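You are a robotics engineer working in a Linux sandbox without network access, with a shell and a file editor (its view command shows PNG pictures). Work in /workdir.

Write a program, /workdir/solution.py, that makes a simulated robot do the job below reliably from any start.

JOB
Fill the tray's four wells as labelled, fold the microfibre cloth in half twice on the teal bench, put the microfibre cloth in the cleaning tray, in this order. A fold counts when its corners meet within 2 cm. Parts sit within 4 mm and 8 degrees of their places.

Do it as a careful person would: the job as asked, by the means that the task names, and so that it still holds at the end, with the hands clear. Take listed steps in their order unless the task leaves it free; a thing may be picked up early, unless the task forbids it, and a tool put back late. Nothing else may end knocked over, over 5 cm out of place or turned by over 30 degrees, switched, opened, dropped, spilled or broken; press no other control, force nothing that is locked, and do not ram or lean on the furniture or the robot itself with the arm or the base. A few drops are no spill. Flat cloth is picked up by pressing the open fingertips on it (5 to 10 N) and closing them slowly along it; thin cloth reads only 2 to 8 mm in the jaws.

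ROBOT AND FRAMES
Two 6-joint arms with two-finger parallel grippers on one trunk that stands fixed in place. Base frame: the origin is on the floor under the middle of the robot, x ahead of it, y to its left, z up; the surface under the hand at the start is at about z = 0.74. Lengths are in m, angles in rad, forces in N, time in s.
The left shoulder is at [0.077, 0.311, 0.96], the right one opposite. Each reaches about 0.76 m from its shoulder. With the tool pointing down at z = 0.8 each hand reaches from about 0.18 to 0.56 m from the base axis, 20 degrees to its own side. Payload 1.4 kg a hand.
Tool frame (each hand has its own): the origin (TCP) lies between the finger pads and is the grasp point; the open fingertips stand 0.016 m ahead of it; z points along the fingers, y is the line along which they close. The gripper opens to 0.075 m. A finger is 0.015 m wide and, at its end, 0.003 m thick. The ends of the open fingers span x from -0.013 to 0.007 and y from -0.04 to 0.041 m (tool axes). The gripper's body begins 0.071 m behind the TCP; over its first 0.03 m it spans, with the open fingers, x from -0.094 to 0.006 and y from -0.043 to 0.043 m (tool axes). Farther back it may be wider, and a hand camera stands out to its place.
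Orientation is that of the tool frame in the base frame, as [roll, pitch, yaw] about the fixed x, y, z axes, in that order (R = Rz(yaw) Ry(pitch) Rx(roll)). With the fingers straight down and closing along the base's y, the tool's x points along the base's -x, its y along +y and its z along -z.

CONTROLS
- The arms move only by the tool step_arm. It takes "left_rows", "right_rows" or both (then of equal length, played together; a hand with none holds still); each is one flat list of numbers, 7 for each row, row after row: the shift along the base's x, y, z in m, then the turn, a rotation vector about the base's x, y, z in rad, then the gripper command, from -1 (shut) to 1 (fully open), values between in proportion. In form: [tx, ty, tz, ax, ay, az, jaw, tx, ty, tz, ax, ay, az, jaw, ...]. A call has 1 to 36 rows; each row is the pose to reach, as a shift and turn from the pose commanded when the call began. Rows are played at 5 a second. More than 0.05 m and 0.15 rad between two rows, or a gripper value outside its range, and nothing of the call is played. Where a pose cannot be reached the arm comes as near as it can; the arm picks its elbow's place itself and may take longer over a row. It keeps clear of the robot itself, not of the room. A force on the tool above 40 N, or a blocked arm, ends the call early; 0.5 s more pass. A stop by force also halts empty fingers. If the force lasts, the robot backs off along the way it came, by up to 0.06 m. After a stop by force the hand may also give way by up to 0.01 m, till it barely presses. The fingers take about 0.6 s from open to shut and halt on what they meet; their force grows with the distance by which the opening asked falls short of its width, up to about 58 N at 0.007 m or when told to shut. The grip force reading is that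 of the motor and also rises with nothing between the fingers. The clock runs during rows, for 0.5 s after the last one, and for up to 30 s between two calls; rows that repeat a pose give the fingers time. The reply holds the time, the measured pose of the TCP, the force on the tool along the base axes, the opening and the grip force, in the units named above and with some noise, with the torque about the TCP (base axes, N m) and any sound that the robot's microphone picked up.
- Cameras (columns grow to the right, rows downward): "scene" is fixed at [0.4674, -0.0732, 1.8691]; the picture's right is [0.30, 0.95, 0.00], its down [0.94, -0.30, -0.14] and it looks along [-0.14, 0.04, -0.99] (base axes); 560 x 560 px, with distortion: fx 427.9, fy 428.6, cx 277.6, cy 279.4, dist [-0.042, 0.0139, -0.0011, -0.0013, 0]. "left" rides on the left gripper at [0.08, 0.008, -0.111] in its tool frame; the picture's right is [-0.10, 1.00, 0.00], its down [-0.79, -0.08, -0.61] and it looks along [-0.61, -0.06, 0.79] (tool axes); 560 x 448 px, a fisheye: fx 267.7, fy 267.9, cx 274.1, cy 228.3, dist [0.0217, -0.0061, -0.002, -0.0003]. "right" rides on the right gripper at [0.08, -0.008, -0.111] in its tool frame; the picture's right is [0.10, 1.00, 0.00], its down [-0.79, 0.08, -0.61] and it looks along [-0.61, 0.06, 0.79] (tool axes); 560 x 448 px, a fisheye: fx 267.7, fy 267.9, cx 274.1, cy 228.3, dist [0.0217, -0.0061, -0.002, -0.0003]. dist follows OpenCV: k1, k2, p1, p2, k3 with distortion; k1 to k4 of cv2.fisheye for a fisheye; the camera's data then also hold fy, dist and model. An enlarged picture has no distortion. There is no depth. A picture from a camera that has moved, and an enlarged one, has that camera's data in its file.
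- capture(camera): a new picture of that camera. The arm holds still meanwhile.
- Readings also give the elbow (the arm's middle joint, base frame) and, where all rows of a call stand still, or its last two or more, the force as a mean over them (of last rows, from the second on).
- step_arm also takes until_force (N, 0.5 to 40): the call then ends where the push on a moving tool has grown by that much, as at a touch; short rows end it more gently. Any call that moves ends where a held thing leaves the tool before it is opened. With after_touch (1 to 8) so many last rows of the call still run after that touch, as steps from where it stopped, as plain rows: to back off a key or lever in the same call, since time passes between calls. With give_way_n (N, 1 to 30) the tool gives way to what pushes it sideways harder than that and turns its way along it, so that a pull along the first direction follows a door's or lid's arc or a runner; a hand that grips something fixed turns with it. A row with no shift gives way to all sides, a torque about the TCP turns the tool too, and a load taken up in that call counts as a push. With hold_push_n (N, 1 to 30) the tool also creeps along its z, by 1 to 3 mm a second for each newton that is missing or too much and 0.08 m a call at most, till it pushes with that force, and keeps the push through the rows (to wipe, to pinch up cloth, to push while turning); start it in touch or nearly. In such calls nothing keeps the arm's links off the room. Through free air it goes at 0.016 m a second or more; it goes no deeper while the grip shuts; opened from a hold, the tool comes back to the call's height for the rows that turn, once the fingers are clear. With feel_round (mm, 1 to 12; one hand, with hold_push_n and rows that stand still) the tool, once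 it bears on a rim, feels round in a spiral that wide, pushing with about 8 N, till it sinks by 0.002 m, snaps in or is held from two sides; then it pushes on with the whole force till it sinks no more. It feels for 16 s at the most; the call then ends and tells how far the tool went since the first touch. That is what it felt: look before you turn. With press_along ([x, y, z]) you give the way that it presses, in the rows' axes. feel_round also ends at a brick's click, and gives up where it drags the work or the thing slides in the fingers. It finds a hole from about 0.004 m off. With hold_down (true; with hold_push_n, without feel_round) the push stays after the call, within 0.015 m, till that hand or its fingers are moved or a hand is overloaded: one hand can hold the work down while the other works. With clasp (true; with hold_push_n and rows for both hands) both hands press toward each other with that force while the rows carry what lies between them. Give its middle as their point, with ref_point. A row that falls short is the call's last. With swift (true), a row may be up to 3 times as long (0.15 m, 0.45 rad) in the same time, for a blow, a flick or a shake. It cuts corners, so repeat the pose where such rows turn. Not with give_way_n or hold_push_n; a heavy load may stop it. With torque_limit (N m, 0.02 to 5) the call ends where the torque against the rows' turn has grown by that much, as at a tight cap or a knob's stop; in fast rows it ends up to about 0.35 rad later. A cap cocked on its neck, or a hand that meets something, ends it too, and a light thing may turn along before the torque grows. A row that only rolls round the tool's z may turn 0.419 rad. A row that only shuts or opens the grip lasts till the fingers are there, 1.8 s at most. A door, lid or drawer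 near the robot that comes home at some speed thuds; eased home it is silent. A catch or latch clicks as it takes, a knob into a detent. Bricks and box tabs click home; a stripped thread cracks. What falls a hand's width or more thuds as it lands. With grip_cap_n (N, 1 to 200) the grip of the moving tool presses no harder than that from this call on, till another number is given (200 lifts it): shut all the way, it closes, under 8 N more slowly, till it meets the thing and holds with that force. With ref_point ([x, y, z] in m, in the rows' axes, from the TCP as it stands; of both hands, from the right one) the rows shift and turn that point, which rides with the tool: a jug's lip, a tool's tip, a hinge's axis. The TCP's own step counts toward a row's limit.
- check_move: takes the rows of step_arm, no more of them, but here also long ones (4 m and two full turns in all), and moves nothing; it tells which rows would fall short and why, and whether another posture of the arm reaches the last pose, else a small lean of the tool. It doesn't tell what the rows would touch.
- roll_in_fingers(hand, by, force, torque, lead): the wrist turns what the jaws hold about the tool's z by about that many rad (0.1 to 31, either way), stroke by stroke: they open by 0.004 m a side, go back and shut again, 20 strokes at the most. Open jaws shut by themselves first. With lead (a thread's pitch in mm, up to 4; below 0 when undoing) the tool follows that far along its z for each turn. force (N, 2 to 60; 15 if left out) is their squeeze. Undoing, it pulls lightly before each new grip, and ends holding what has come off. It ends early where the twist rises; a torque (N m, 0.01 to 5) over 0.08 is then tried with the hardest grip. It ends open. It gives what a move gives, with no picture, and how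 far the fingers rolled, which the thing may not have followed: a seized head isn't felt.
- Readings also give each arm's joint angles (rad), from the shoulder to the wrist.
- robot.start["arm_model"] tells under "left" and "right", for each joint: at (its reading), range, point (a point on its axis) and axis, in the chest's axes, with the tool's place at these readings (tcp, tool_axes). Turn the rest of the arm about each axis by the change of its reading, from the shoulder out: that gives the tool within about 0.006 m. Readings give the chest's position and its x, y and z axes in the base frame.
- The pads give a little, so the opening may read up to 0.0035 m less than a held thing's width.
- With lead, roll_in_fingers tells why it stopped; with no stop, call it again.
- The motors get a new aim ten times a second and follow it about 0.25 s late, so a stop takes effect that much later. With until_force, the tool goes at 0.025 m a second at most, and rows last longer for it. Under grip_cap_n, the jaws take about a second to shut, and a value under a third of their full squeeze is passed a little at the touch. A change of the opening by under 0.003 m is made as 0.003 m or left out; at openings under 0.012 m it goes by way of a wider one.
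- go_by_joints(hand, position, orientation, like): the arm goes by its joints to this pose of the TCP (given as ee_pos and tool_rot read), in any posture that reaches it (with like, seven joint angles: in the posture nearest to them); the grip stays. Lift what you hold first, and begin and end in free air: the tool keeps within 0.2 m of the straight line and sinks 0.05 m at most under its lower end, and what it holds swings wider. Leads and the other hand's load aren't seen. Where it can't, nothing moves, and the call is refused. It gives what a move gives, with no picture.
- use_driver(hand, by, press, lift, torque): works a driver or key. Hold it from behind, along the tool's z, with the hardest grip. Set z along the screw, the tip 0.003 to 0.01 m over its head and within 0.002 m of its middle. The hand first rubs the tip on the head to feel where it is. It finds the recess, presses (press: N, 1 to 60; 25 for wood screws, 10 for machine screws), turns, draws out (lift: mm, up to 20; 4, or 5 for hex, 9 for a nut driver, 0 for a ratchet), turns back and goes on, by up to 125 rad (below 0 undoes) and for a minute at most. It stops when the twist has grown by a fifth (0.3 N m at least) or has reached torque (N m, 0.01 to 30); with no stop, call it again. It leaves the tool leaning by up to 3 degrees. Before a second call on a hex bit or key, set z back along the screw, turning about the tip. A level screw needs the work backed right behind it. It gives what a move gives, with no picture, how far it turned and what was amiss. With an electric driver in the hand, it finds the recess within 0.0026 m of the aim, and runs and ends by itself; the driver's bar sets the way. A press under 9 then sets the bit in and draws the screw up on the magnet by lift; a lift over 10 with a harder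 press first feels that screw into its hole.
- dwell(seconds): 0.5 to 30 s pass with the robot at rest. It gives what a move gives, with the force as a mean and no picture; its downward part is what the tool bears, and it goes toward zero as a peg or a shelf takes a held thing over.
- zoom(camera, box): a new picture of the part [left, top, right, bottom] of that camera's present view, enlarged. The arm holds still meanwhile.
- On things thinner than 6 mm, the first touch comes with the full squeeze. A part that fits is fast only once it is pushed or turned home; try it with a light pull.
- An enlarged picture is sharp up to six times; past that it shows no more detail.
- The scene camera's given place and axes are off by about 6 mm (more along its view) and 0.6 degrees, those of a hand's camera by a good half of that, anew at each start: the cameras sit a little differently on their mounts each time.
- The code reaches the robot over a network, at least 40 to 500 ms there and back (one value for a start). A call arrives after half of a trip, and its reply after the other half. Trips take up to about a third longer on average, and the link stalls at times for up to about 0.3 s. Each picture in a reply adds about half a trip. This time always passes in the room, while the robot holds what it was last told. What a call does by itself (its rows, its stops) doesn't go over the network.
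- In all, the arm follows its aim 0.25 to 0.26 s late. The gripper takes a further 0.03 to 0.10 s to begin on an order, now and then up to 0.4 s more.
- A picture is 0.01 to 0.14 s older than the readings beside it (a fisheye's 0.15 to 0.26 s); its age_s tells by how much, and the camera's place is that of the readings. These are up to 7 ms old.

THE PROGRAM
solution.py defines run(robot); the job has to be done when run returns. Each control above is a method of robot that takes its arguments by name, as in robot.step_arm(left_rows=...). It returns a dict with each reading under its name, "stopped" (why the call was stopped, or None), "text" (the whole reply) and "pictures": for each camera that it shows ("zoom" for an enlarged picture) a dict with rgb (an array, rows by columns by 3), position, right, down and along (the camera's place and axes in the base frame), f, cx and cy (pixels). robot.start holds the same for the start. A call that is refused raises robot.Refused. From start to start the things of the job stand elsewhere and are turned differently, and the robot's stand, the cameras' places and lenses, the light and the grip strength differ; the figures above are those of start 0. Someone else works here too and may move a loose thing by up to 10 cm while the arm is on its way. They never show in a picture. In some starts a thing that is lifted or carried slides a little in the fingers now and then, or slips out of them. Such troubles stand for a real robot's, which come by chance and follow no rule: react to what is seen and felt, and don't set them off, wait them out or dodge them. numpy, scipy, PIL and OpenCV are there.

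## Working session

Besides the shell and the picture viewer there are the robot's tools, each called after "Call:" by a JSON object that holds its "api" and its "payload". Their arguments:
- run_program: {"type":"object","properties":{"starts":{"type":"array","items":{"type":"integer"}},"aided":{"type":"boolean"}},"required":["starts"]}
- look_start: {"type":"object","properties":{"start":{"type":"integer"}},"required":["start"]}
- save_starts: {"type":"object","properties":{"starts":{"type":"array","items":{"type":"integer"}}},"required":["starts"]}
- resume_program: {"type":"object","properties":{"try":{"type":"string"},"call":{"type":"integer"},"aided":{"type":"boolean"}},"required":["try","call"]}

Start 0 reads:
t: 0.0
left_ee_pos: [0.2664, 0.4617, 1.011]
left_tool_rot: [3.14, -0.012, -3.128]
left_ft_force: [0.0, 0.6, -0.6]
left_wrist_torque: [0.0, 0.01, 0.0]
left_opening: 0.0751
left_grasp_force: 0.1
left_joint angles: [-0.571, 0.113, 0.0, 1.583, 1.454, 1.58, -0.557]
left_elbow: [0.1018, 0.3271, 1.2221]
right_ee_pos: [0.2595, -0.0836, 0.9992]
right_tool_rot: [3.129, 0.009, -3.12]
right_ft_force: [-0.9, 0.2, 0.0]
right_wrist_torque: [0.0, -0.02, -0.01]
right_opening: 0.0751
right_grasp_force: 0.0
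right_joint angles: [0.726, 0.195, 0.0, 1.531, 1.4, 1.567, 0.707]
right_elbow: [0.113, -0.252, 1.2189]
chest position: [-0.0001, 0.0002, 0.9601]
chest axes: [[1.0, 0.0, 0.0], [0.0, 1.0, 0.0], [0.0, 0.0, 1.0]]
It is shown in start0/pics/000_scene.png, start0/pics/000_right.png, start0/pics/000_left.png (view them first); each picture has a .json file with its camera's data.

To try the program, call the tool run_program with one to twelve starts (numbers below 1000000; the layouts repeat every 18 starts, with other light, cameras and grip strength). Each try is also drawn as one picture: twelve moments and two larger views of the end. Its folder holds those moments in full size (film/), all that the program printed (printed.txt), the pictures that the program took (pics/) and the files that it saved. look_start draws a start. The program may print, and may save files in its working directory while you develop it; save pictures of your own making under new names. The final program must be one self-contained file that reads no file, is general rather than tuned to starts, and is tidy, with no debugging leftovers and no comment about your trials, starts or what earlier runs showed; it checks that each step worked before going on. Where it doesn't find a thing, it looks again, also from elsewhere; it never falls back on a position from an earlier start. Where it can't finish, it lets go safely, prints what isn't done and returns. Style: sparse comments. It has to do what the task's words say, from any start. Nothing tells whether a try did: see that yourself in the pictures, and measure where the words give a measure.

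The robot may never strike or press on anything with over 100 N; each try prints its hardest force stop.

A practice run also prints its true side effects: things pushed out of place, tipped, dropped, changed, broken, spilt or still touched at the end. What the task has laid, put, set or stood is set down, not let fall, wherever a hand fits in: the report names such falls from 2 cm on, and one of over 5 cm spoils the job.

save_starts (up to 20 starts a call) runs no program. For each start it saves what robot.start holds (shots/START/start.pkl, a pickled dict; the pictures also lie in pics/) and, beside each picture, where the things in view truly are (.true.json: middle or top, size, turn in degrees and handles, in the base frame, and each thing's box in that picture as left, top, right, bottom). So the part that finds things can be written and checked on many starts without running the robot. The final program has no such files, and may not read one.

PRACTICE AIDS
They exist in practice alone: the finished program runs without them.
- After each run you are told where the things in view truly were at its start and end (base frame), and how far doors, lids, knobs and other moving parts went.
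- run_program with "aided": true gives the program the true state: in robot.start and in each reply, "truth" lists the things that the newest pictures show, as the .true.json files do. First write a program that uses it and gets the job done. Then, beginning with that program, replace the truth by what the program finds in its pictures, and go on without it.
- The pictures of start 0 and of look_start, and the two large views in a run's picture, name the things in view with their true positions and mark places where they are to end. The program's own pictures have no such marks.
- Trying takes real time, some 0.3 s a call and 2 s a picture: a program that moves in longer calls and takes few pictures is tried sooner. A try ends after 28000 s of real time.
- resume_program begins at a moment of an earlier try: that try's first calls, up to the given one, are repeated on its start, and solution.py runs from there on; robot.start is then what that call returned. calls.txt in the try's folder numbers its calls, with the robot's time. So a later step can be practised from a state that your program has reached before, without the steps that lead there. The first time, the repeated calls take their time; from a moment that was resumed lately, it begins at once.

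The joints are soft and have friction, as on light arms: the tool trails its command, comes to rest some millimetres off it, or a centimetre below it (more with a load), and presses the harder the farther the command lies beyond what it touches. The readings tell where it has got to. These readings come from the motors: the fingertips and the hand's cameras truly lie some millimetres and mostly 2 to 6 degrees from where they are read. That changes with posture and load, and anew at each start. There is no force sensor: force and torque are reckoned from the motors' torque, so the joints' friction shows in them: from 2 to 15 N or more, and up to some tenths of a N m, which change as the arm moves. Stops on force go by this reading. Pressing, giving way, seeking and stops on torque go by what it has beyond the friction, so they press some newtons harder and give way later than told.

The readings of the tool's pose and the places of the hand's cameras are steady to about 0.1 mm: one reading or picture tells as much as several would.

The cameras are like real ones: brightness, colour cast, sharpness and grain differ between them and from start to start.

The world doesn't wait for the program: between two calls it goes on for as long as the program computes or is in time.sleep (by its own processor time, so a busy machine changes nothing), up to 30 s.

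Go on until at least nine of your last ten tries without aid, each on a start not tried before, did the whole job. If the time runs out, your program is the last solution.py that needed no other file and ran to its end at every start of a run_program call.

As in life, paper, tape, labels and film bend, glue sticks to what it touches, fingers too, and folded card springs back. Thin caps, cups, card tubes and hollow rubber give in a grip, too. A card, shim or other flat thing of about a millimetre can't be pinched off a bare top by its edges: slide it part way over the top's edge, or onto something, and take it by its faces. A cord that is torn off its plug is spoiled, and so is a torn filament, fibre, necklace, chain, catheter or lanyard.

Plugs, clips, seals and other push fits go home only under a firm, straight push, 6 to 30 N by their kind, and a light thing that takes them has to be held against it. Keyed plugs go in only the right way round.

```bash
cd /workdir; ls -laR . | head -50; cat start0/pics/*.json; nproc; free -g; python3 -V; pip list 2>/dev/null
```

```text
.:
total 16
drwxr-xr-x  4 agent agent 4096 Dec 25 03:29 .
drwxr-xr-x 22 root  root  4096 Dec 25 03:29 ..
drwxr-xr-x  2 agent agent 4096 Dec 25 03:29 pics
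drwxr-xr-x  3 agent agent 4096 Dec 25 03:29 start0

./pics:
total 8
drwxr-xr-x 2 agent agent 4096 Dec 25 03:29 .
drwxr-xr-x 4 agent agent 4096 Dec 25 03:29 ..

./start0:
total 12
drwxr-xr-x 3 agent agent 4096 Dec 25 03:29 .
drwxr-xr-x 4 agent agent 4096 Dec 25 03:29 ..
drwxr-xr-x 2 agent agent 4096 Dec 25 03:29 pics

./start0/pics:
total 1064
drwxr-xr-x 2 agent agent   4096 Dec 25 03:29 .
drwxr-xr-x 3 agent agent   4096 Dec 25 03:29 ..
-rw-r--r-- 1 agent agent    276 Jan  1  1970 000_left.json
-rw-r--r-- 1 agent agent 366907 Jan  1  1970 000_left.png
-rw-r--r-- 1 agent agent    274 Jan  1  1970 000_right.json
-rw-r--r-- 1 agent agent 306464 Jan  1  1970 000_right.png
-rw-r--r-- 1 agent agent    276 Jan  1  1970 000_scene.json
-rw-r--r-- 1 agent agent 392828 Jan  1  1970 000_scene.png
{"position": [0.1867, 0.4682, 1.1239], "right": [0.0833, 0.9965, 0.0022], "down": [0.7945, -0.0678, 0.6034], "along": [0.6015, -0.0485, -0.7974], "f": 267.7, "cx": 274.1, "cy": 228.3, "fy": 267.9, "dist": [0.0217, -0.0061, -0.002, -0.0003], "model": "fisheye", "age_s": 0.202}{"position": [0.1785, -0.0938, 1.1084], "right": [-0.118, 0.9929, 0.0118], "down": [0.7794, 0.0853, 0.6207], "along": [0.6153, 0.0825, -0.784], "f": 267.7, "cx": 274.1, "cy": 228.3, "fy": 267.9, "dist": [0.0217, -0.0061, -0.002, -0.0003], "model": "fisheye", "age_s": 0.183}{"position": [0.4674, -0.0732, 1.8691], "right": [0.3011, 0.9536, 0.0], "down": [0.9435, -0.2979, -0.145], "along": [-0.1382, 0.0436, -0.9894], "f": 427.9, "cx": 277.6, "cy": 279.4, "fy": 428.6, "dist": [-0.042, 0.0139, -0.0011, -0.0013, 0], "model": "radial", "age_s": 0.096}2
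               total        used        free      shared  buff/cache   available
Mem:               3           0           3           0           0           3
Swap:              0           0           0
Python 3.13.15
```

View /workdir/start0/pics/000_scene.png

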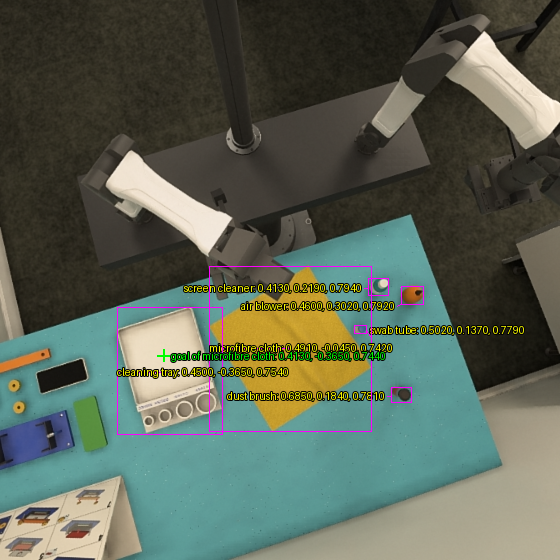

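View /workdir/start0/pics/000_right.png

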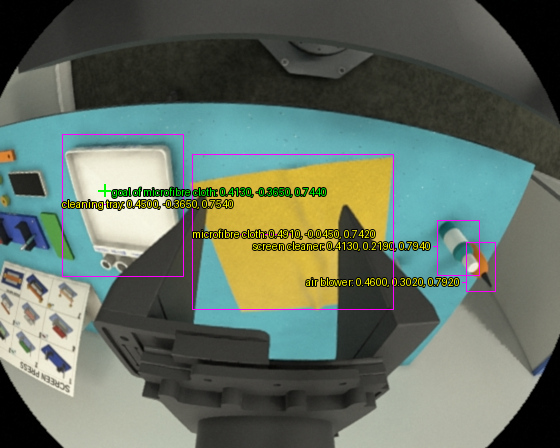

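View /workdir/start0/pics/000_left.png

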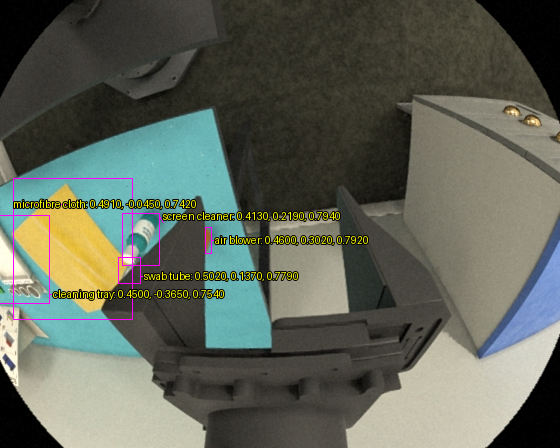

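Call:
{"api": "save_starts", "payload": {"starts": [0,1,2,3,4,5,6,7,8,9,10,11,12,13,14,15,16,17]}}

```text
shots/0: start.pkl, pics/000_scene.true.json, pics/000_right.true.json, pics/000_left.true.json
shots/1: start.pkl, pics/000_scene.true.json, pics/000_right.true.json, pics/000_left.true.json
shots/2: start.pkl, pics/000_scene.true.json, pics/000_right.true.json, pics/000_left.true.json
shots/3: start.pkl, pics/000_scene.true.json, pics/000_right.true.json, pics/000_left.true.json
shots/4: start.pkl, pics/000_scene.true.json, pics/000_right.true.json, pics/000_left.true.json
shots/5: start.pkl, pics/000_scene.true.json, pics/000_right.true.json, pics/000_left.true.json
shots/6: start.pkl, pics/000_scene.true.json, pics/000_right.true.json, pics/000_left.true.json
shots/7: start.pkl, pics/000_scene.true.json, pics/000_right.true.json, pics/000_left.true.json
shots/8: start.pkl, pics/000_scene.true.json, pics/000_right.true.json, pics/000_left.true.json
shots/9: start.pkl, pics/000_scene.true.json, pics/000_right.true.json, pics/000_left.true.json
shots/10: start.pkl, pics/000_scene.true.json, pics/000_right.true.json, pics/000_left.true.json
shots/11: start.pkl, pics/000_scene.true.json, pics/000_right.true.json, pics/000_left.true.json
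shots/12: start.pkl, pics/000_scene.true.json, pics/000_right.true.json, pics/000_left.true.json
shots/13: start.pkl, pics/000_scene.true.json, pics/000_right.true.json, pics/000_left.true.json
shots/14: start.pkl, pics/000_scene.true.json, pics/000_right.true.json, pics/000_left.true.json
shots/15: start.pkl, pics/000_scene.true.json, pics/000_right.true.json, pics/000_left.true.json
shots/16: start.pkl, pics/000_scene.true.json, pics/000_right.true.json, pics/000_left.true.json
shots/17: start.pkl, pics/000_scene.true.json, pics/000_right.true.json, pics/000_left.true.json
```

```bash
cd /workdir; ls -R shots/0; cat shots/0/pics/000_scene.true.json; echo; python3 -c "
import pickle
s=pickle.load(open('shots/0/start.pkl','rb'))
for k,v in s.items():
    if k=='pictures':
        for c,p in v.items(): print(c,{a:(b.shape if a=='rgb' else b) for a,b in p.items()})
    else: print(k,':',v)
"; python3 -c "
import numpy,scipy,cv2,PIL;print(numpy.__version__,scipy.__version__,cv2.__version__,PIL.__version__)"; python3 -c "import matplotlib" ; python3 -c "import mujoco"; python3 -c "import torch"; python3 -c "import skimage"
```

```text
shots/0:
pics
start.pkl

shots/0/pics:
000_left.json
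000_left.png
000_left.true.json
000_right.json
000_right.png
000_right.true.json
000_scene.json
000_scene.png
000_scene.true.json
{"time_s": 0.0, "things": [{"name": "air blower", "centre": [0.46, 0.302, 0.792], "size": [0.044, 0.044, 0.104], "yaw": -76.0, "tilt": 0, "foot_top_z": [0.74, 0.844], "box": [401, 286, 423, 304]}, {"name": "screen cleaner", "centre": [0.413, 0.219, 0.794], "size": [0.035, 0.035, 0.108], "yaw": 173.0, "tilt": 0, "foot_top_z": [0.74, 0.848], "box": [368, 278, 388, 295]}, {"name": "dust brush", "centre": [0.685, 0.184, 0.781], "size": [0.029, 0.029, 0.083], "yaw": -142.0, "tilt": 0, "foot_top_z": [0.74, 0.823], "box": [391, 387, 411, 402]}, {"name": "swab tube", "centre": [0.502, 0.137, 0.779], "size": [0.019, 0.019, 0.078], "yaw": -75.0, "tilt": 0, "foot_top_z": [0.74, 0.818], "box": [354, 325, 366, 333]}, {"name": "microfibre cloth", "centre": [0.491, -0.045, 0.742], "corners": [[0.607, 0.14, 0.741], [0.299, 0.068, 0.741], [0.374, -0.235, 0.741], [0.683, -0.155, 0.741]], "top_z": 0.753, "own_corners": [[0.299, 0.068, 0.741], [0.374, -0.235, 0.741], [0.683, -0.155, 0.741], [0.607, 0.14, 0.741]], "lies_open": 0.99, "box": [209, 266, 371, 431]}, {"name": "teal bench", "top": [0.598, -0.375, 0.74], "size": [1.5, 0.68], "yaw": -90.0}, {"name": "tray", "top": [0.413, -0.365, 0.744], "size": [0.199, 0.199], "yaw": -90.0}, {"name": "cleaning tray", "centre": [0.45, -0.365, 0.754], "size": [0.205, 0.278, 0.028], "yaw": -90.0, "tilt": 0, "foot_top_z": [0.74, 0.768], "box": [117, 307, 222, 434]}]}
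stopped : None
text : t: 0.0
left_ee_pos: [0.2664, 0.4617, 1.011]
left_tool_rot: [3.14, -0.012, -3.128]
left_ft_force: [0.0, 0.6, -0.6]
left_wrist_torque: [0.0, 0.01, 0.0]
left_opening: 0.0751
left_grasp_force: 0.1
left_joint angles: [-0.571, 0.113, 0.0, 1.583, 1.454, 1.58, -0.557]
left_elbow: [0.1018, 0.3271, 1.2221]
right_ee_pos: [0.2595, -0.0836, 0.9992]
right_tool_rot: [3.129, 0.009, -3.12]
right_ft_force: [-0.9, 0.2, 0.0]
right_wrist_torque: [0.0, -0.02, -0.01]
right_opening: 0.0751
right_grasp_force: 0.0
right_joint angles: [0.726, 0.195, 0.0, 1.531, 1.4, 1.567, 0.707]
right_elbow: [0.113, -0.252, 1.2189]
chest position: [-0.0001, 0.0002, 0.9601]
chest axes: [[1.0, 0.0, 0.0], [0.0, 1.0, 0.0], [0.0, 0.0, 1.0]]
t : 0.0
left_ee_pos : [0.2664, 0.4617, 1.011]
left_tool_rot : [3.14, -0.012, -3.128]
left_ft_force : [0.0, 0.6, -0.6]
left_wrist_torque : [0.0, 0.01, 0.0]
left_opening : 0.0751
left_grasp_force : 0.1
left_joint angles : [-0.571, 0.113, 0.0, 1.583, 1.454, 1.58, -0.557]
left_elbow : [0.1018, 0.3271, 1.2221]
right_ee_pos : [0.2595, -0.0836, 0.9992]
right_tool_rot : [3.129, 0.009, -3.12]
right_ft_force : [-0.9, 0.2, 0.0]
right_wrist_torque : [0.0, -0.02, -0.01]
right_opening : 0.0751
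right_grasp_force : 0.0
right_joint angles : [0.726, 0.195, 0.0, 1.531, 1.4, 1.567, 0.707]
right_elbow : [0.113, -0.252, 1.2189]
chest position : [-0.0001, 0.0002, 0.9601]
chest axes : [[1.0, 0.0, 0.0], [0.0, 1.0, 0.0], [0.0, 0.0, 1.0]]
scene {'position': array([ 0.4674, -0.0732,  1.8691]), 'right': array([0.3011, 0.9536, 0.    ]), 'down': array([ 0.9435, -0.2979, -0.145 ]), 'along': array([-0.1382,  0.0436, -0.9894]), 'f': 427.9, 'cx': 277.6, 'cy': 279.4, 'fy': 428.6, 'dist': array([-0.042 ,  0.0139, -0.0011, -0.0013,  0.    ]), 'model': 'radial', 'age_s': 0.096, 'rgb': (560, 560, 3)}
right {'position': array([ 0.1785, -0.0938,  1.1084]), 'right': array([-0.118 ,  0.9929,  0.0118]), 'down': array([0.7794, 0.0853, 0.6207]), 'along': array([ 0.6153,  0.0825, -0.784 ]), 'f': 267.7, 'cx': 274.1, 'cy': 228.3, 'fy': 267.9, 'dist': array([ 0.0217, -0.0061, -0.002 , -0.0003]), 'model': 'fisheye', 'age_s': 0.183, 'rgb': (448, 560, 3)}
left {'position': array([0.1867, 0.4682, 1.1239]), 'right': array([0.0833, 0.9965, 0.0022]), 'down': array([ 0.7945, -0.0678,  0.6034]), 'along': array([ 0.6015, -0.0485, -0.7974]), 'f': 267.7, 'cx': 274.1, 'cy': 228.3, 'fy': 267.9, 'dist': array([ 0.0217, -0.0061, -0.002 , -0.0003]), 'model': 'fisheye', 'age_s': 0.202, 'rgb': (448, 560, 3)}
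arm_model : {'left': {'at': [-0.5702, 0.11414, 0.0, 1.58336, 1.45316, 1.57917, -0.55606], 'range': [[-2.58309, 3.01942], [-1.53589, 2.05949], [0.0, 0.0], [0.03491, 3.05433], [-1.53589, 1.53589], [0.03491, 3.10669], [-2.05949, 2.05949]], 'point': [[0.06, 0.3, -0.0409], [0.0768, 0.3108, 0.0], [0.0768, 0.3108, 0.0], [0.1021, 0.327, 0.2623], [0.3131, 0.4623, 0.2909], [0.3458, 0.4833, 0.2165], [0.3121, 0.462, 0.1816]], 'axis': [[0.0, 0.0, -1.0], [-0.5398, 0.8418, 0.0], [0.0, 0.0, 0.0], [-0.5398, 0.8418, 0.0], [-0.5398, 0.8418, 0.0], [0.8418, 0.5398, -0.0089], [0.012, -0.0023, 0.9999]], 'slides': [False, False, False, False, False, False, False], 'tcp': [0.2665, 0.4617, 0.0511], 'tool_axes': [[-0.9998, -0.0141, 0.012], [-0.0141, 0.9999, 0.0025], [-0.012, 0.0023, -0.9999]]}, 'right': {'at': [0.72693, 0.19635, 0.0, 1.53135, 1.3994, 1.56731, 0.70633], 'range': [[-2.58309, 3.01942], [-1.53589, 2.05949], [0.0, 0.0], [0.03491, 3.05433], [-1.53589, 1.53589], [0.03491, 3.10669], [-2.05949, 2.05949]], 'point': [[0.06, -0.3, -0.0409], [0.0749, -0.2867, 0.0], [0.0749, -0.2867, 0.0], [0.1134, -0.2525, 0.2589], [0.3013, -0.0854, 0.2799], [0.3316, -0.0585, 0.2065], [0.3024, -0.0843, 0.1706]], 'axis': [[0.0, 0.0, 1.0], [-0.6645, 0.7473, 0.0], [0.0, 0.0, 0.0], [-0.6645, 0.7473, 0.0], [-0.6645, 0.7473, 0.0], [-0.7472, -0.6645, -0.0144], [0.0084, 0.0122, -0.9999]], 'slides': [False, False, False, False, False, False, False], 'tcp': [0.2595, -0.0836, 0.0393], 'tool_axes': [[-0.9998, -0.0206, -0.0087], [-0.0207, 0.9997, 0.012], [0.0084, 0.0122, -0.9999]]}}
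2.3.5 1.16.1 4.12.0 12.3.0Traceback (most recent call last):
  File "<string>", line 1, in <module>
    import matplotlib
ModuleNotFoundError: No module named 'matplotlib'
Traceback (most recent call last):
  File "<string>", line 1, in <module>
    import torch
ModuleNotFoundError: No module named 'torch'
Traceback (most recent call last):
  File "<string>", line 1, in <module>
    import skimage
ModuleNotFoundError: No module named 'skimage'
```

```bash
cd /workdir; mkdir -p tmp; python3 -c "
from PIL import Image
import pickle
for a in range(2):
  im=Image.new('RGB',(560*3,560*3))
  for i in range(9):
    s=pickle.load(open(f'shots/{a*9+i}/start.pkl','rb'))
    im.paste(Image.fromarray(s['pictures']['scene']['rgb']),(560*(i%3),560*(i//3)))
  im.save(f'tmp/m{a}.png')
"
```

```text
(no output)
```

View /workdir/tmp/m0.png

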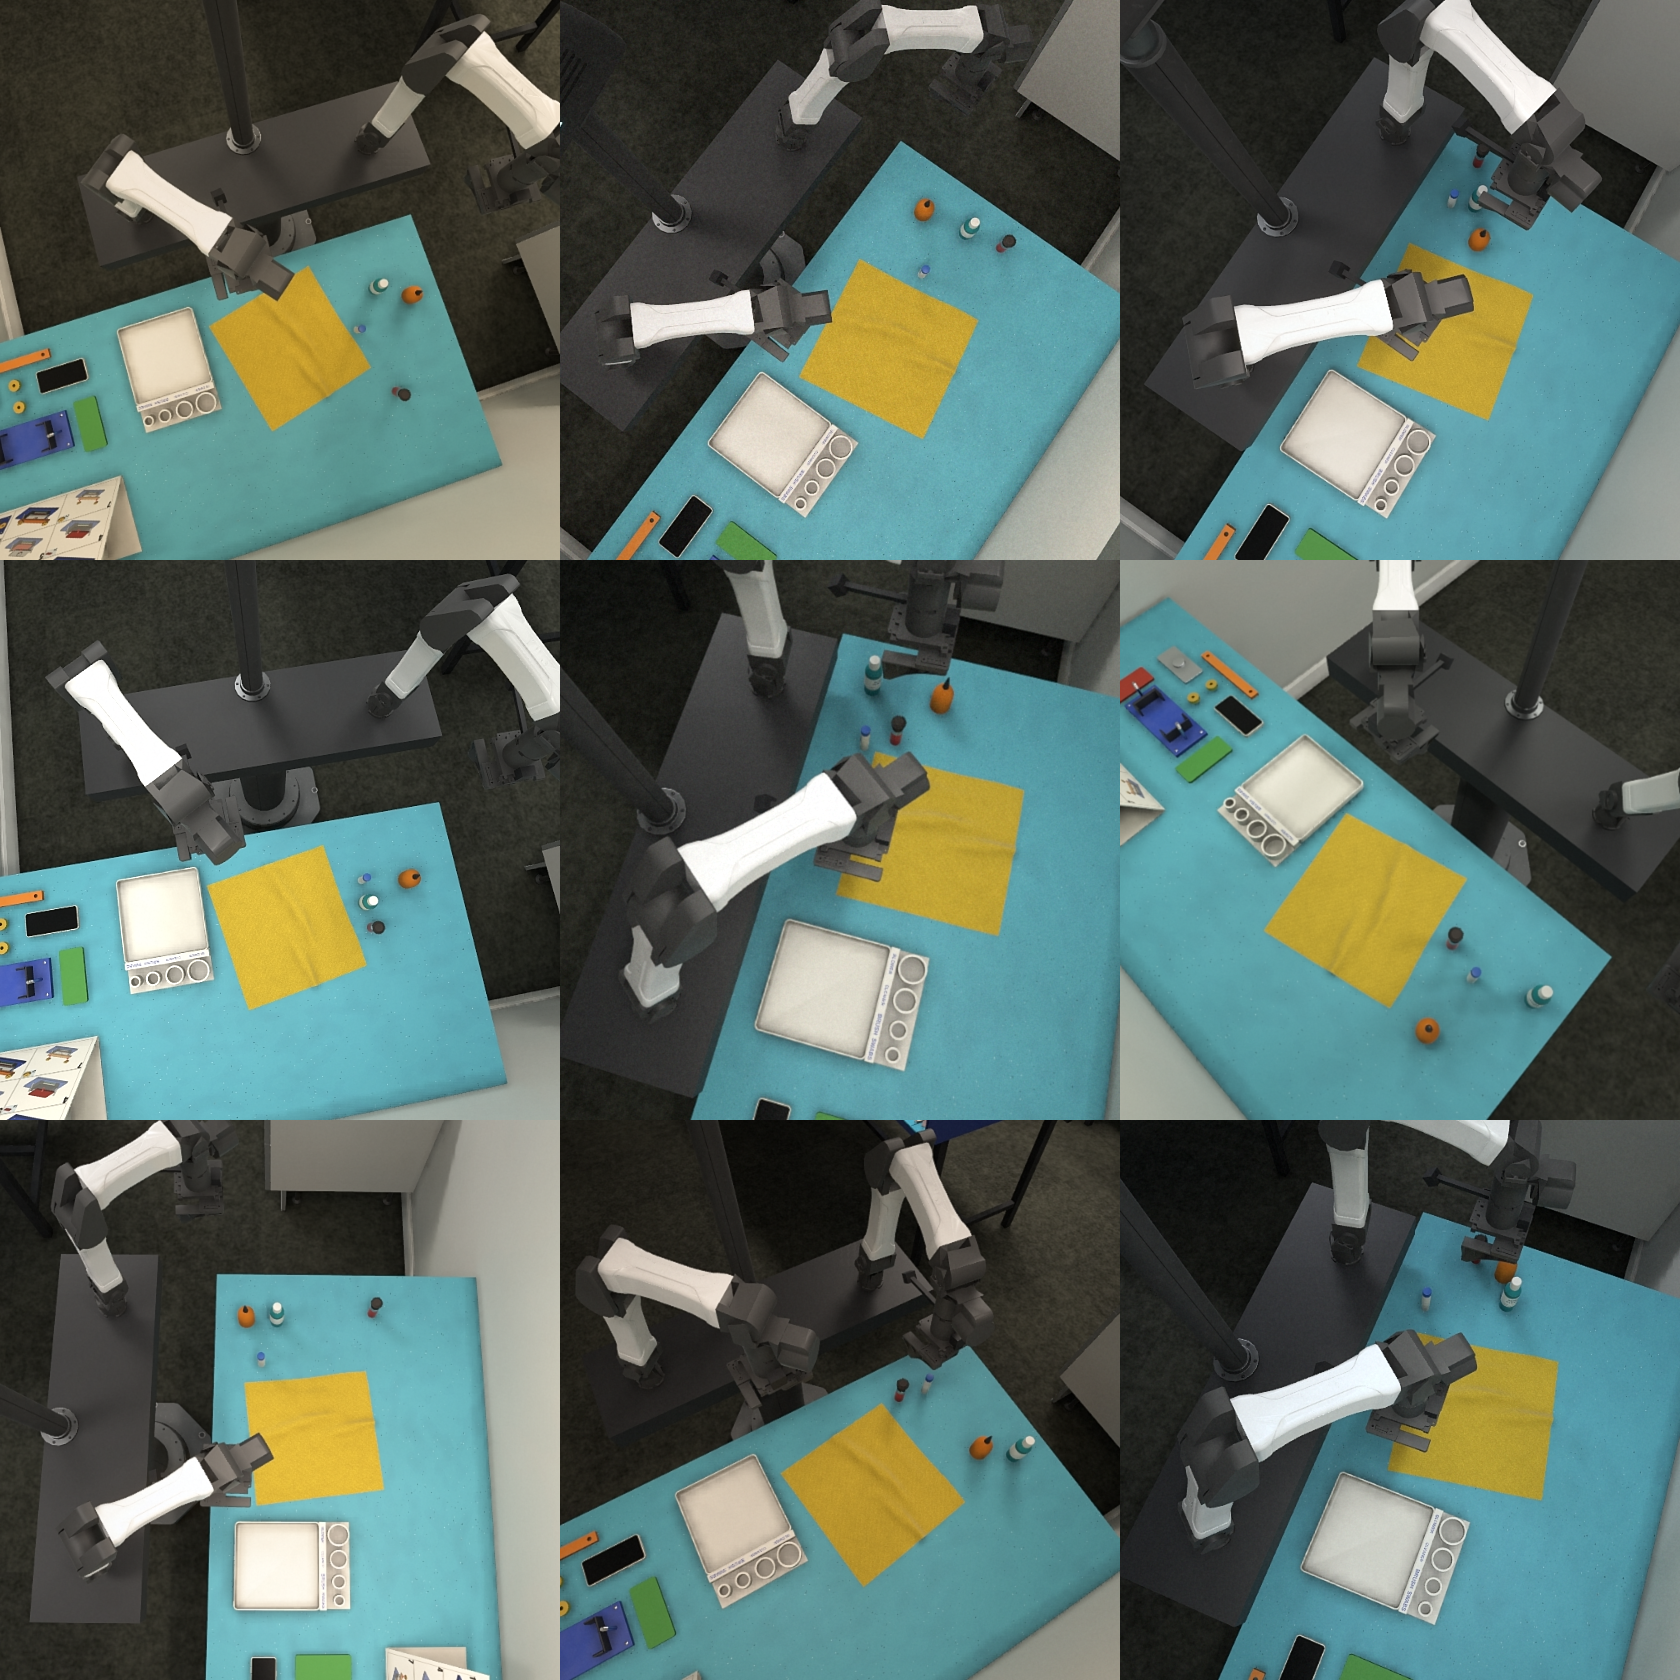

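View /workdir/tmp/m1.png

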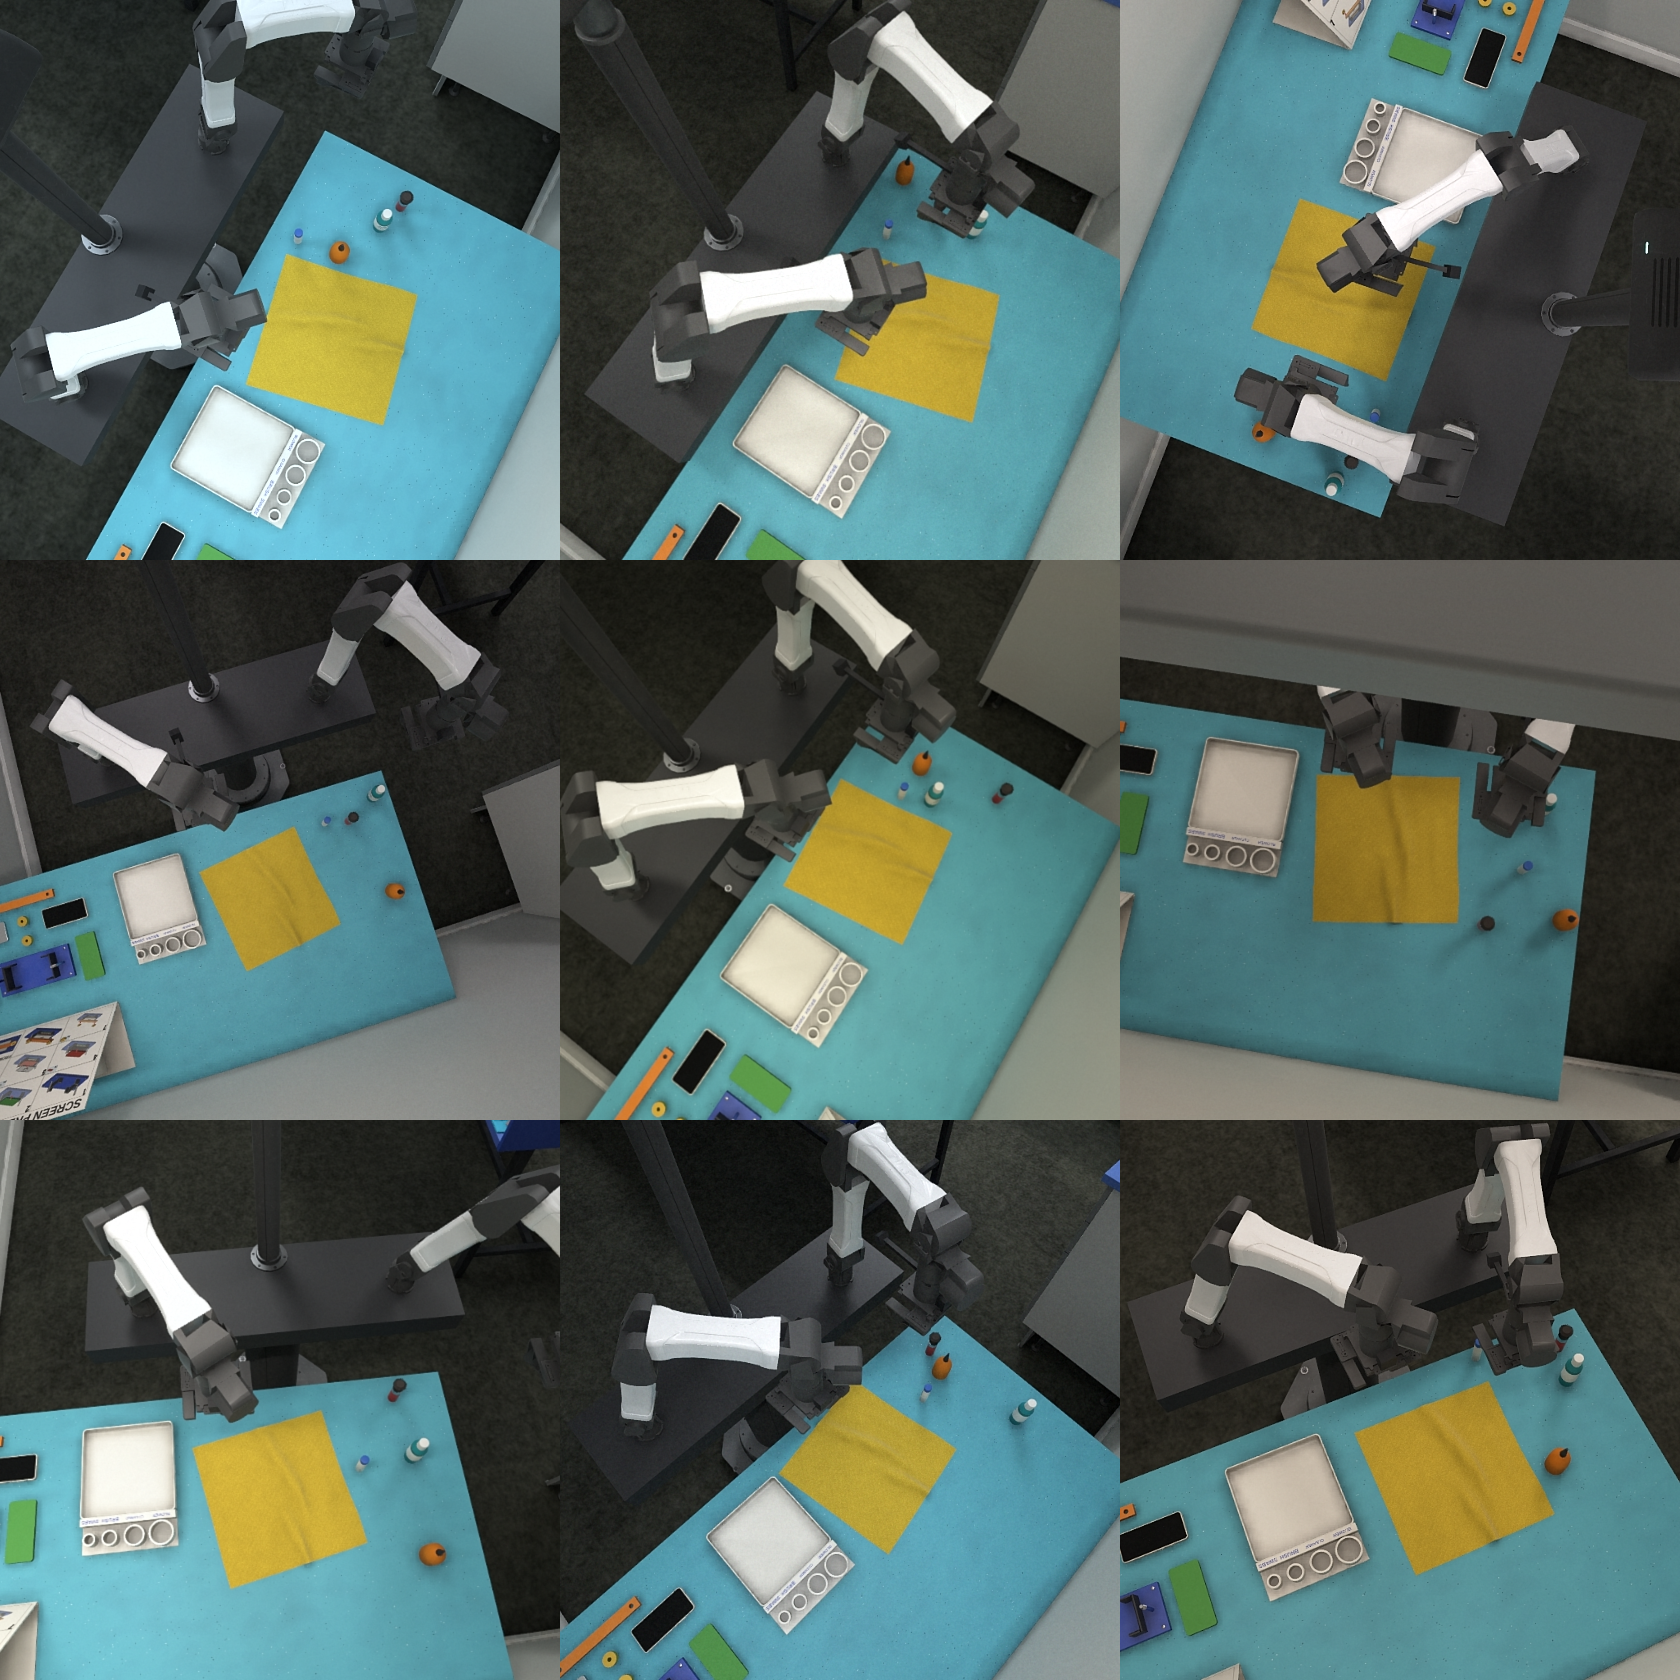

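```bash
cd /workdir; python3 -c "
import json,pickle
for i in range(18):
    t=json.load(open(f'shots/{i}/pics/000_scene.true.json'))['things']
    s=pickle.load(open(f'shots/{i}/start.pkl','rb'))
    print('---',i,s['left_ee_pos'],s['right_ee_pos'],s['chest position'],s['pictures']['scene']['position'])
    for o in t:
        print('  ',o['name'],o.get('centre',o.get('top')),o.get('size'),o.get('yaw'),o.get('corners',''),o.get('top_z',''))
"
```

```text
--- 0 [0.2664, 0.4617, 1.011] [0.2595, -0.0836, 0.9992] [-0.0001, 0.0002, 0.9601] [ 0.4674 -0.0732  1.8691]
   air blower [0.46, 0.302, 0.792] [0.044, 0.044, 0.104] -76.0  
   screen cleaner [0.413, 0.219, 0.794] [0.035, 0.035, 0.108] 173.0  
   dust brush [0.685, 0.184, 0.781] [0.029, 0.029, 0.083] -142.0  
   swab tube [0.502, 0.137, 0.779] [0.019, 0.019, 0.078] -75.0  
   microfibre cloth [0.491, -0.045, 0.742] None None [[0.607, 0.14, 0.741], [0.299, 0.068, 0.741], [0.374, -0.235, 0.741], [0.683, -0.155, 0.741]] 0.753
   teal bench [0.598, -0.375, 0.74] [1.5, 0.68] -90.0  
   tray [0.413, -0.365, 0.744] [0.199, 0.199] -90.0  
   cleaning tray [0.45, -0.365, 0.754] [0.205, 0.278, 0.028] -90.0  
--- 1 [0.2674, 0.5819, 0.9554] [0.2691, -0.0457, 0.9754] [0.0, -0.0001, 0.96] [ 0.4617 -0.069   2.2082]
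   air blower [0.397, 0.367, 0.792] [0.044, 0.044, 0.104] -165.0  
   screen cleaner [0.509, 0.387, 0.794] [0.035, 0.035, 0.108] -177.0  
   dust brush [0.598, 0.407, 0.781] [0.029, 0.029, 0.083] 33.0  
   swab tube [0.481, 0.241, 0.779] [0.019, 0.019, 0.078] -53.0  
   microfibre cloth [0.521, 0.056, 0.742] None None [[0.652, 0.231, 0.741], [0.339, 0.185, 0.741], [0.389, -0.124, 0.741], [0.703, -0.069, 0.741]] 0.753
   teal bench [0.598, -0.275, 0.74] [1.5, 0.68] -90.0  
   tray [0.413, -0.265, 0.744] [0.199, 0.199] -90.0  
   cleaning tray [0.45, -0.265, 0.754] [0.205, 0.278, 0.028] -90.0  
--- 2 [0.3126, 0.242, 0.995] [0.2655, -0.0481, 0.9559] [-0.0001, 0.0001, 0.9601] [ 0.3266 -0.128   1.8035]
   air blower [0.344, 0.215, 0.792] [0.044, 0.044, 0.104] -28.0  
   screen cleaner [0.293, 0.291, 0.794] [0.035, 0.035, 0.108] 150.0  
   dust brush [0.243, 0.389, 0.781] [0.029, 0.029, 0.083] -7.0  
   swab tube [0.242, 0.263, 0.779] [0.019, 0.019, 0.078] -93.0  
   microfibre cloth [0.389, 0.001, 0.742] None None [[0.519, 0.177, 0.741], [0.207, 0.129, 0.741], [0.257, -0.179, 0.741], [0.571, -0.124, 0.741]] 0.753
   teal bench [0.498, -0.325, 0.74] [1.5, 0.68] -90.0  
   tray [0.313, -0.315, 0.744] [0.199, 0.199] -90.0  
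   cleaning tray [0.35, -0.315, 0.754] [0.205, 0.278, 0.028] -90.0  
--- 3 [0.2543, 0.4736, 0.9781] [0.3033, -0.1413, 0.9889] [0.0001, 0.0001, 0.96] [ 0.5387 -0.0401  1.8467]
   air blower [0.483, 0.302, 0.792] [0.044, 0.044, 0.104] 117.0  
   screen cleaner [0.521, 0.185, 0.794] [0.035, 0.035, 0.108] -165.0  
   dust brush [0.583, 0.19, 0.781] [0.029, 0.029, 0.083] -5.0  
   swab tube [0.464, 0.189, 0.779] [0.019, 0.019, 0.078] -64.0  
   microfibre cloth [0.541, -0.017, 0.742] None None [[0.67, 0.159, 0.741], [0.358, 0.111, 0.741], [0.41, -0.198, 0.741], [0.724, -0.141, 0.741]] 0.753
   teal bench [0.648, -0.325, 0.74] [1.5, 0.68] -90.0  
   tray [0.463, -0.315, 0.744] [0.199, 0.199] -90.0  
   cleaning tray [0.5, -0.315, 0.754] [0.205, 0.278, 0.028] -90.0  
--- 4 [0.2884, 0.3215, 1.0108] [0.2693, 0.0045, 0.9567] [0.0001, -0.0001, 0.96] [ 0.3523 -0.2291  1.7757]
   air blower [0.396, 0.413, 0.792] [0.044, 0.044, 0.104] -144.0  
   screen cleaner [0.246, 0.412, 0.794] [0.035, 0.035, 0.108] 70.0  
   dust brush [0.322, 0.306, 0.781] [0.029, 0.029, 0.083] 153.0  
   swab tube [0.263, 0.275, 0.779] [0.019, 0.019, 0.078] -58.0  
   microfibre cloth [0.447, 0.114, 0.742] None None [[0.604, 0.266, 0.741], [0.288, 0.27, 0.741], [0.288, -0.043, 0.741], [0.607, -0.039, 0.741]] 0.753
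   teal bench [0.498, -0.225, 0.74] [1.5, 0.68] -90.0  
   tray [0.313, -0.215, 0.744] [0.199, 0.199] -90.0  
   cleaning tray [0.35, -0.215, 0.754] [0.205, 0.278, 0.028] -90.0  
--- 5 [0.275, 0.5743, 0.9557] [0.2691, -0.0696, 0.9915] [0.0001, 0.0, 0.96] [0.7155 0.326  1.7928]
   air blower [0.613, 0.305, 0.792] [0.044, 0.044, 0.104] -54.0  
   screen cleaner [0.427, 0.417, 0.794] [0.035, 0.035, 0.108] 116.0  
   dust brush [0.452, 0.228, 0.781] [0.029, 0.029, 0.083] 15.0  
   swab tube [0.479, 0.302, 0.779] [0.019, 0.019, 0.078] -125.0  
   microfibre cloth [0.51, 0.041, 0.742] None None [[0.63, 0.223, 0.741], [0.321, 0.159, 0.741], [0.388, -0.146, 0.741], [0.699, -0.074, 0.741]] 0.753
   teal bench [0.598, -0.275, 0.74] [1.5, 0.68] -90.0  
   tray [0.413, -0.265, 0.744] [0.199, 0.199] -90.0  
   cleaning tray [0.45, -0.265, 0.754] [0.205, 0.278, 0.028] -90.0  
--- 6 [0.2472, 0.4801, 1.0203] [0.3147, -0.1182, 0.9541] [-0.0001, 0.0001, 0.96] [ 0.4495 -0.209   2.1841]
   air blower [0.38, 0.306, 0.792] [0.044, 0.044, 0.104] -129.0  
   screen cleaner [0.459, 0.304, 0.794] [0.035, 0.035, 0.108] 128.0  
   dust brush [0.71, 0.327, 0.781] [0.029, 0.029, 0.083] -9.0  
   swab tube [0.42, 0.187, 0.779] [0.019, 0.019, 0.078] -81.0  
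   microfibre cloth [0.552, 0.0, 0.742] None None [[0.69, 0.169, 0.741], [0.376, 0.137, 0.741], [0.412, -0.174, 0.741], [0.728, -0.134, 0.741]] 0.753
   teal bench [0.648, -0.325, 0.74] [1.5, 0.68] -90.0  
   tray [0.463, -0.315, 0.744] [0.199, 0.199] -90.0  
   cleaning tray [0.5, -0.315, 0.754] [0.205, 0.278, 0.028] -90.0  
--- 7 [0.3384, 0.2679, 0.959] [0.2599, -0.0736, 1.0089] [-0.0001, 0.0001, 0.9601] [ 0.696  -0.1587  1.7599]
   air blower [0.564, 0.321, 0.792] [0.044, 0.044, 0.104] -71.0  
   screen cleaner [0.615, 0.39, 0.794] [0.035, 0.035, 0.108] -155.0  
   dust brush [0.346, 0.227, 0.781] [0.029, 0.029, 0.083] 138.0  
   swab tube [0.361, 0.297, 0.779] [0.019, 0.019, 0.078] -93.0  
   microfibre cloth [0.516, 0.047, 0.742] None None [[0.65, 0.219, 0.741], [0.337, 0.18, 0.741], [0.38, -0.13, 0.741], [0.695, -0.083, 0.741]] 0.753
   teal bench [0.598, -0.275, 0.74] [1.5, 0.68] -90.0  
   tray [0.413, -0.265, 0.744] [0.199, 0.199] -90.0  
   cleaning tray [0.45, -0.265, 0.754] [0.205, 0.278, 0.028] -90.0  
--- 8 [0.2997, 0.3581, 0.954] [0.2699, -0.0102, 0.956] [0.0, -0.0, 0.96] [ 0.3744 -0.2204  1.7884]
   air blower [0.382, 0.44, 0.792] [0.044, 0.044, 0.104] 157.0  
   screen cleaner [0.41, 0.37, 0.794] [0.035, 0.035, 0.108] 46.0  
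   dust brush [0.308, 0.456, 0.781] [0.029, 0.029, 0.083] 148.0  
   swab tube [0.241, 0.297, 0.779] [0.019, 0.019, 0.078] -90.0  
   microfibre cloth [0.428, 0.105, 0.742] None None [[0.558, 0.281, 0.741], [0.246, 0.233, 0.741], [0.296, -0.075, 0.741], [0.61, -0.02, 0.741]] 0.753
   teal bench [0.498, -0.225, 0.74] [1.5, 0.68] -90.0  
   tray [0.313, -0.215, 0.744] [0.199, 0.199] -90.0  
   cleaning tray [0.35, -0.215, 0.754] [0.205, 0.278, 0.028] -90.0  
--- 9 [0.2285, 0.5023, 1.0098] [0.2602, -0.0672, 0.9909] [-0.0001, 0.0, 0.96] [ 0.4434 -0.0974  2.1813]
   air blower [0.417, 0.229, 0.792] [0.044, 0.044, 0.104] 77.0  
   screen cleaner [0.47, 0.336, 0.794] [0.035, 0.035, 0.108] 44.0  
   dust brush [0.492, 0.4, 0.781] [0.029, 0.029, 0.083] -166.0  
   swab tube [0.318, 0.214, 0.779] [0.019, 0.019, 0.078] -98.0  
   microfibre cloth [0.496, 0.052, 0.742] None None [[0.62, 0.232, 0.741], [0.309, 0.174, 0.741], [0.371, -0.133, 0.741], [0.683, -0.066, 0.741]] 0.753
   teal bench [0.598, -0.275, 0.74] [1.5, 0.68] -90.0  
   tray [0.413, -0.265, 0.744] [0.199, 0.199] -90.0  
   cleaning tray [0.45, -0.265, 0.754] [0.205, 0.278, 0.028] -90.0  
--- 10 [0.3169, 0.2398, 0.9817] [0.2672, -0.0277, 0.9566] [0.0001, 0.0001, 0.9599] [ 0.3871 -0.2056  1.7637]
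   air blower [0.205, 0.399, 0.792] [0.044, 0.044, 0.104] -126.0  
   screen cleaner [0.426, 0.351, 0.794] [0.035, 0.035, 0.108] -79.0  
   dust brush [0.328, 0.337, 0.781] [0.029, 0.029, 0.083] 8.0  
   swab tube [0.248, 0.232, 0.779] [0.019, 0.019, 0.078] -112.0  
   microfibre cloth [0.441, 0.057, 0.742] None None [[0.557, 0.242, 0.741], [0.249, 0.17, 0.741], [0.324, -0.133, 0.741], [0.633, -0.053, 0.741]] 0.753
   teal bench [0.498, -0.275, 0.74] [1.5, 0.68] -90.0  
   tray [0.313, -0.265, 0.744] [0.199, 0.199] -90.0  
   cleaning tray [0.35, -0.265, 0.754] [0.205, 0.278, 0.028] -90.0  
--- 11 [0.3088, 0.3144, 0.9543] [0.2685, 0.0453, 0.9564] [-0.0, -0.0002, 0.9599] [0.2325 0.151  2.1914]
   air blower [0.444, 0.444, 0.792] [0.044, 0.044, 0.104] -100.0  
   screen cleaner [0.265, 0.491, 0.794] [0.035, 0.035, 0.108] -112.0  
   dust brush [0.248, 0.429, 0.781] [0.029, 0.029, 0.083] -83.0  
   swab tube [0.235, 0.329, 0.779] [0.019, 0.019, 0.078] -120.0  
   microfibre cloth [0.398, 0.103, 0.742] None None [[0.554, 0.256, 0.741], [0.239, 0.259, 0.741], [0.239, -0.054, 0.741], [0.558, -0.049, 0.741]] 0.753
   teal bench [0.498, -0.225, 0.74] [1.5, 0.68] -90.0  
   tray [0.313, -0.215, 0.744] [0.199, 0.199] -90.0  
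   cleaning tray [0.35, -0.215, 0.754] [0.205, 0.278, 0.028] -90.0  
--- 12 [0.2364, 0.4884, 0.9733] [0.268, -0.0589, 1.004] [-0.0002, -0.0, 0.96] [0.5095 0.0458 1.8556]
   air blower [0.65, 0.352, 0.792] [0.044, 0.044, 0.104] -174.0  
   screen cleaner [0.367, 0.382, 0.794] [0.035, 0.035, 0.108] -34.0  
   dust brush [0.416, 0.292, 0.781] [0.029, 0.029, 0.083] 70.0  
   swab tube [0.402, 0.221, 0.779] [0.019, 0.019, 0.078] -109.0  
   microfibre cloth [0.565, 0.003, 0.742] None None [[0.696, 0.178, 0.741], [0.384, 0.132, 0.741], [0.432, -0.176, 0.741], [0.746, -0.123, 0.741]] 0.753
   teal bench [0.648, -0.325, 0.74] [1.5, 0.68] -90.0  
   tray [0.463, -0.315, 0.744] [0.199, 0.199] -90.0  
   cleaning tray [0.5, -0.315, 0.754] [0.205, 0.278, 0.028] -90.0  
--- 13 [0.3163, 0.2407, 0.9832] [0.2632, -0.0374, 0.9567] [0.0001, 0.0001, 0.9599] [ 0.5134 -0.155   1.8005]
   air blower [0.428, 0.336, 0.792] [0.044, 0.044, 0.104] -25.0  
   screen cleaner [0.496, 0.273, 0.794] [0.035, 0.035, 0.108] 86.0  
   dust brush [0.635, 0.372, 0.781] [0.029, 0.029, 0.083] 60.0  
   swab tube [0.427, 0.242, 0.779] [0.019, 0.019, 0.078] -82.0  
   microfibre cloth [0.448, 0.062, 0.742] None None [[0.585, 0.232, 0.741], [0.271, 0.198, 0.741], [0.309, -0.113, 0.741], [0.625, -0.07, 0.741]] 0.753
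   teal bench [0.598, -0.275, 0.74] [1.5, 0.68] -90.0  
   tray [0.413, -0.265, 0.744] [0.199, 0.199] -90.0  
   cleaning tray [0.45, -0.265, 0.754] [0.205, 0.278, 0.028] -90.0  
--- 14 [0.3601, 0.165, 0.9545] [0.3178, -0.1024, 0.9553] [0.0, -0.0003, 0.9599] [0.7045 0.0204 2.1469]
   air blower [0.584, 0.35, 0.792] [0.044, 0.044, 0.104] -96.0  
   screen cleaner [0.354, 0.275, 0.794] [0.035, 0.035, 0.108] -32.0  
   dust brush [0.619, 0.184, 0.781] [0.029, 0.029, 0.083] 59.0  
   swab tube [0.491, 0.25, 0.779] [0.019, 0.019, 0.078] -61.0  
   microfibre cloth [0.489, -0.041, 0.742] None None [[0.623, 0.131, 0.741], [0.31, 0.091, 0.741], [0.353, -0.218, 0.741], [0.668, -0.17, 0.741]] 0.753
   teal bench [0.598, -0.375, 0.74] [1.5, 0.68] -90.0  
   tray [0.413, -0.365, 0.744] [0.199, 0.199] -90.0  
   cleaning tray [0.45, -0.365, 0.754] [0.205, 0.278, 0.028] -90.0  
--- 15 [0.3242, 0.5286, 0.9567] [0.3075, -0.1273, 0.9549] [-0.0001, -0.0002, 0.9599] [ 0.7145 -0.0637  1.8255]
   air blower [0.669, 0.266, 0.792] [0.044, 0.044, 0.104] -78.0  
   screen cleaner [0.451, 0.274, 0.794] [0.035, 0.035, 0.108] 174.0  
   dust brush [0.303, 0.259, 0.781] [0.029, 0.029, 0.083] 77.0  
   swab tube [0.464, 0.15, 0.779] [0.019, 0.019, 0.078] -97.0  
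   microfibre cloth [0.502, -0.039, 0.742] None None [[0.627, 0.14, 0.741], [0.316, 0.084, 0.741], [0.375, -0.223, 0.741], [0.688, -0.159, 0.741]] 0.753
   teal bench [0.598, -0.375, 0.74] [1.5, 0.68] -90.0  
   tray [0.413, -0.365, 0.744] [0.199, 0.199] -90.0  
   cleaning tray [0.45, -0.365, 0.754] [0.205, 0.278, 0.028] -90.0  
--- 16 [0.3011, 0.2577, 1.0208] [0.2684, -0.0288, 0.9788] [0.0001, 0.0, 0.96] [ 0.5896 -0.2106  1.7806]
   air blower [0.402, 0.338, 0.792] [0.044, 0.044, 0.104] -3.0  
   screen cleaner [0.625, 0.379, 0.794] [0.035, 0.035, 0.108] -124.0  
   dust brush [0.343, 0.364, 0.781] [0.029, 0.029, 0.083] 30.0  
   swab tube [0.423, 0.247, 0.779] [0.019, 0.019, 0.078] -54.0  
   microfibre cloth [0.442, 0.031, 0.742] None None [[0.571, 0.208, 0.741], [0.259, 0.158, 0.741], [0.312, -0.15, 0.741], [0.625, -0.093, 0.741]] 0.753
   teal bench [0.598, -0.275, 0.74] [1.5, 0.68] -90.0  
   tray [0.413, -0.265, 0.744] [0.199, 0.199] -90.0  
   cleaning tray [0.45, -0.265, 0.754] [0.205, 0.278, 0.028] -90.0  
--- 17 [0.3363, 0.2102, 0.9544] [0.2715, -0.0292, 0.9839] [-0.0001, -0.0001, 0.9599] [ 0.8048 -0.2068  2.0393]
   air blower [0.561, 0.263, 0.792] [0.044, 0.044, 0.104] 15.0  
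   screen cleaner [0.4, 0.379, 0.794] [0.035, 0.035, 0.108] -144.0  
   dust brush [0.323, 0.4, 0.781] [0.029, 0.029, 0.083] 180.0  
   swab tube [0.275, 0.219, 0.779] [0.019, 0.019, 0.078] -91.0  
   microfibre cloth [0.494, 0.062, 0.742] None None [[0.652, 0.213, 0.741], [0.336, 0.22, 0.741], [0.333, -0.093, 0.741], [0.652, -0.092, 0.741]] 0.753
   teal bench [0.598, -0.275, 0.74] [1.5, 0.68] -90.0  
   tray [0.413, -0.265, 0.744] [0.199, 0.199] -90.0  
   cleaning tray [0.45, -0.265, 0.754] [0.205, 0.278, 0.028] -90.0  
```

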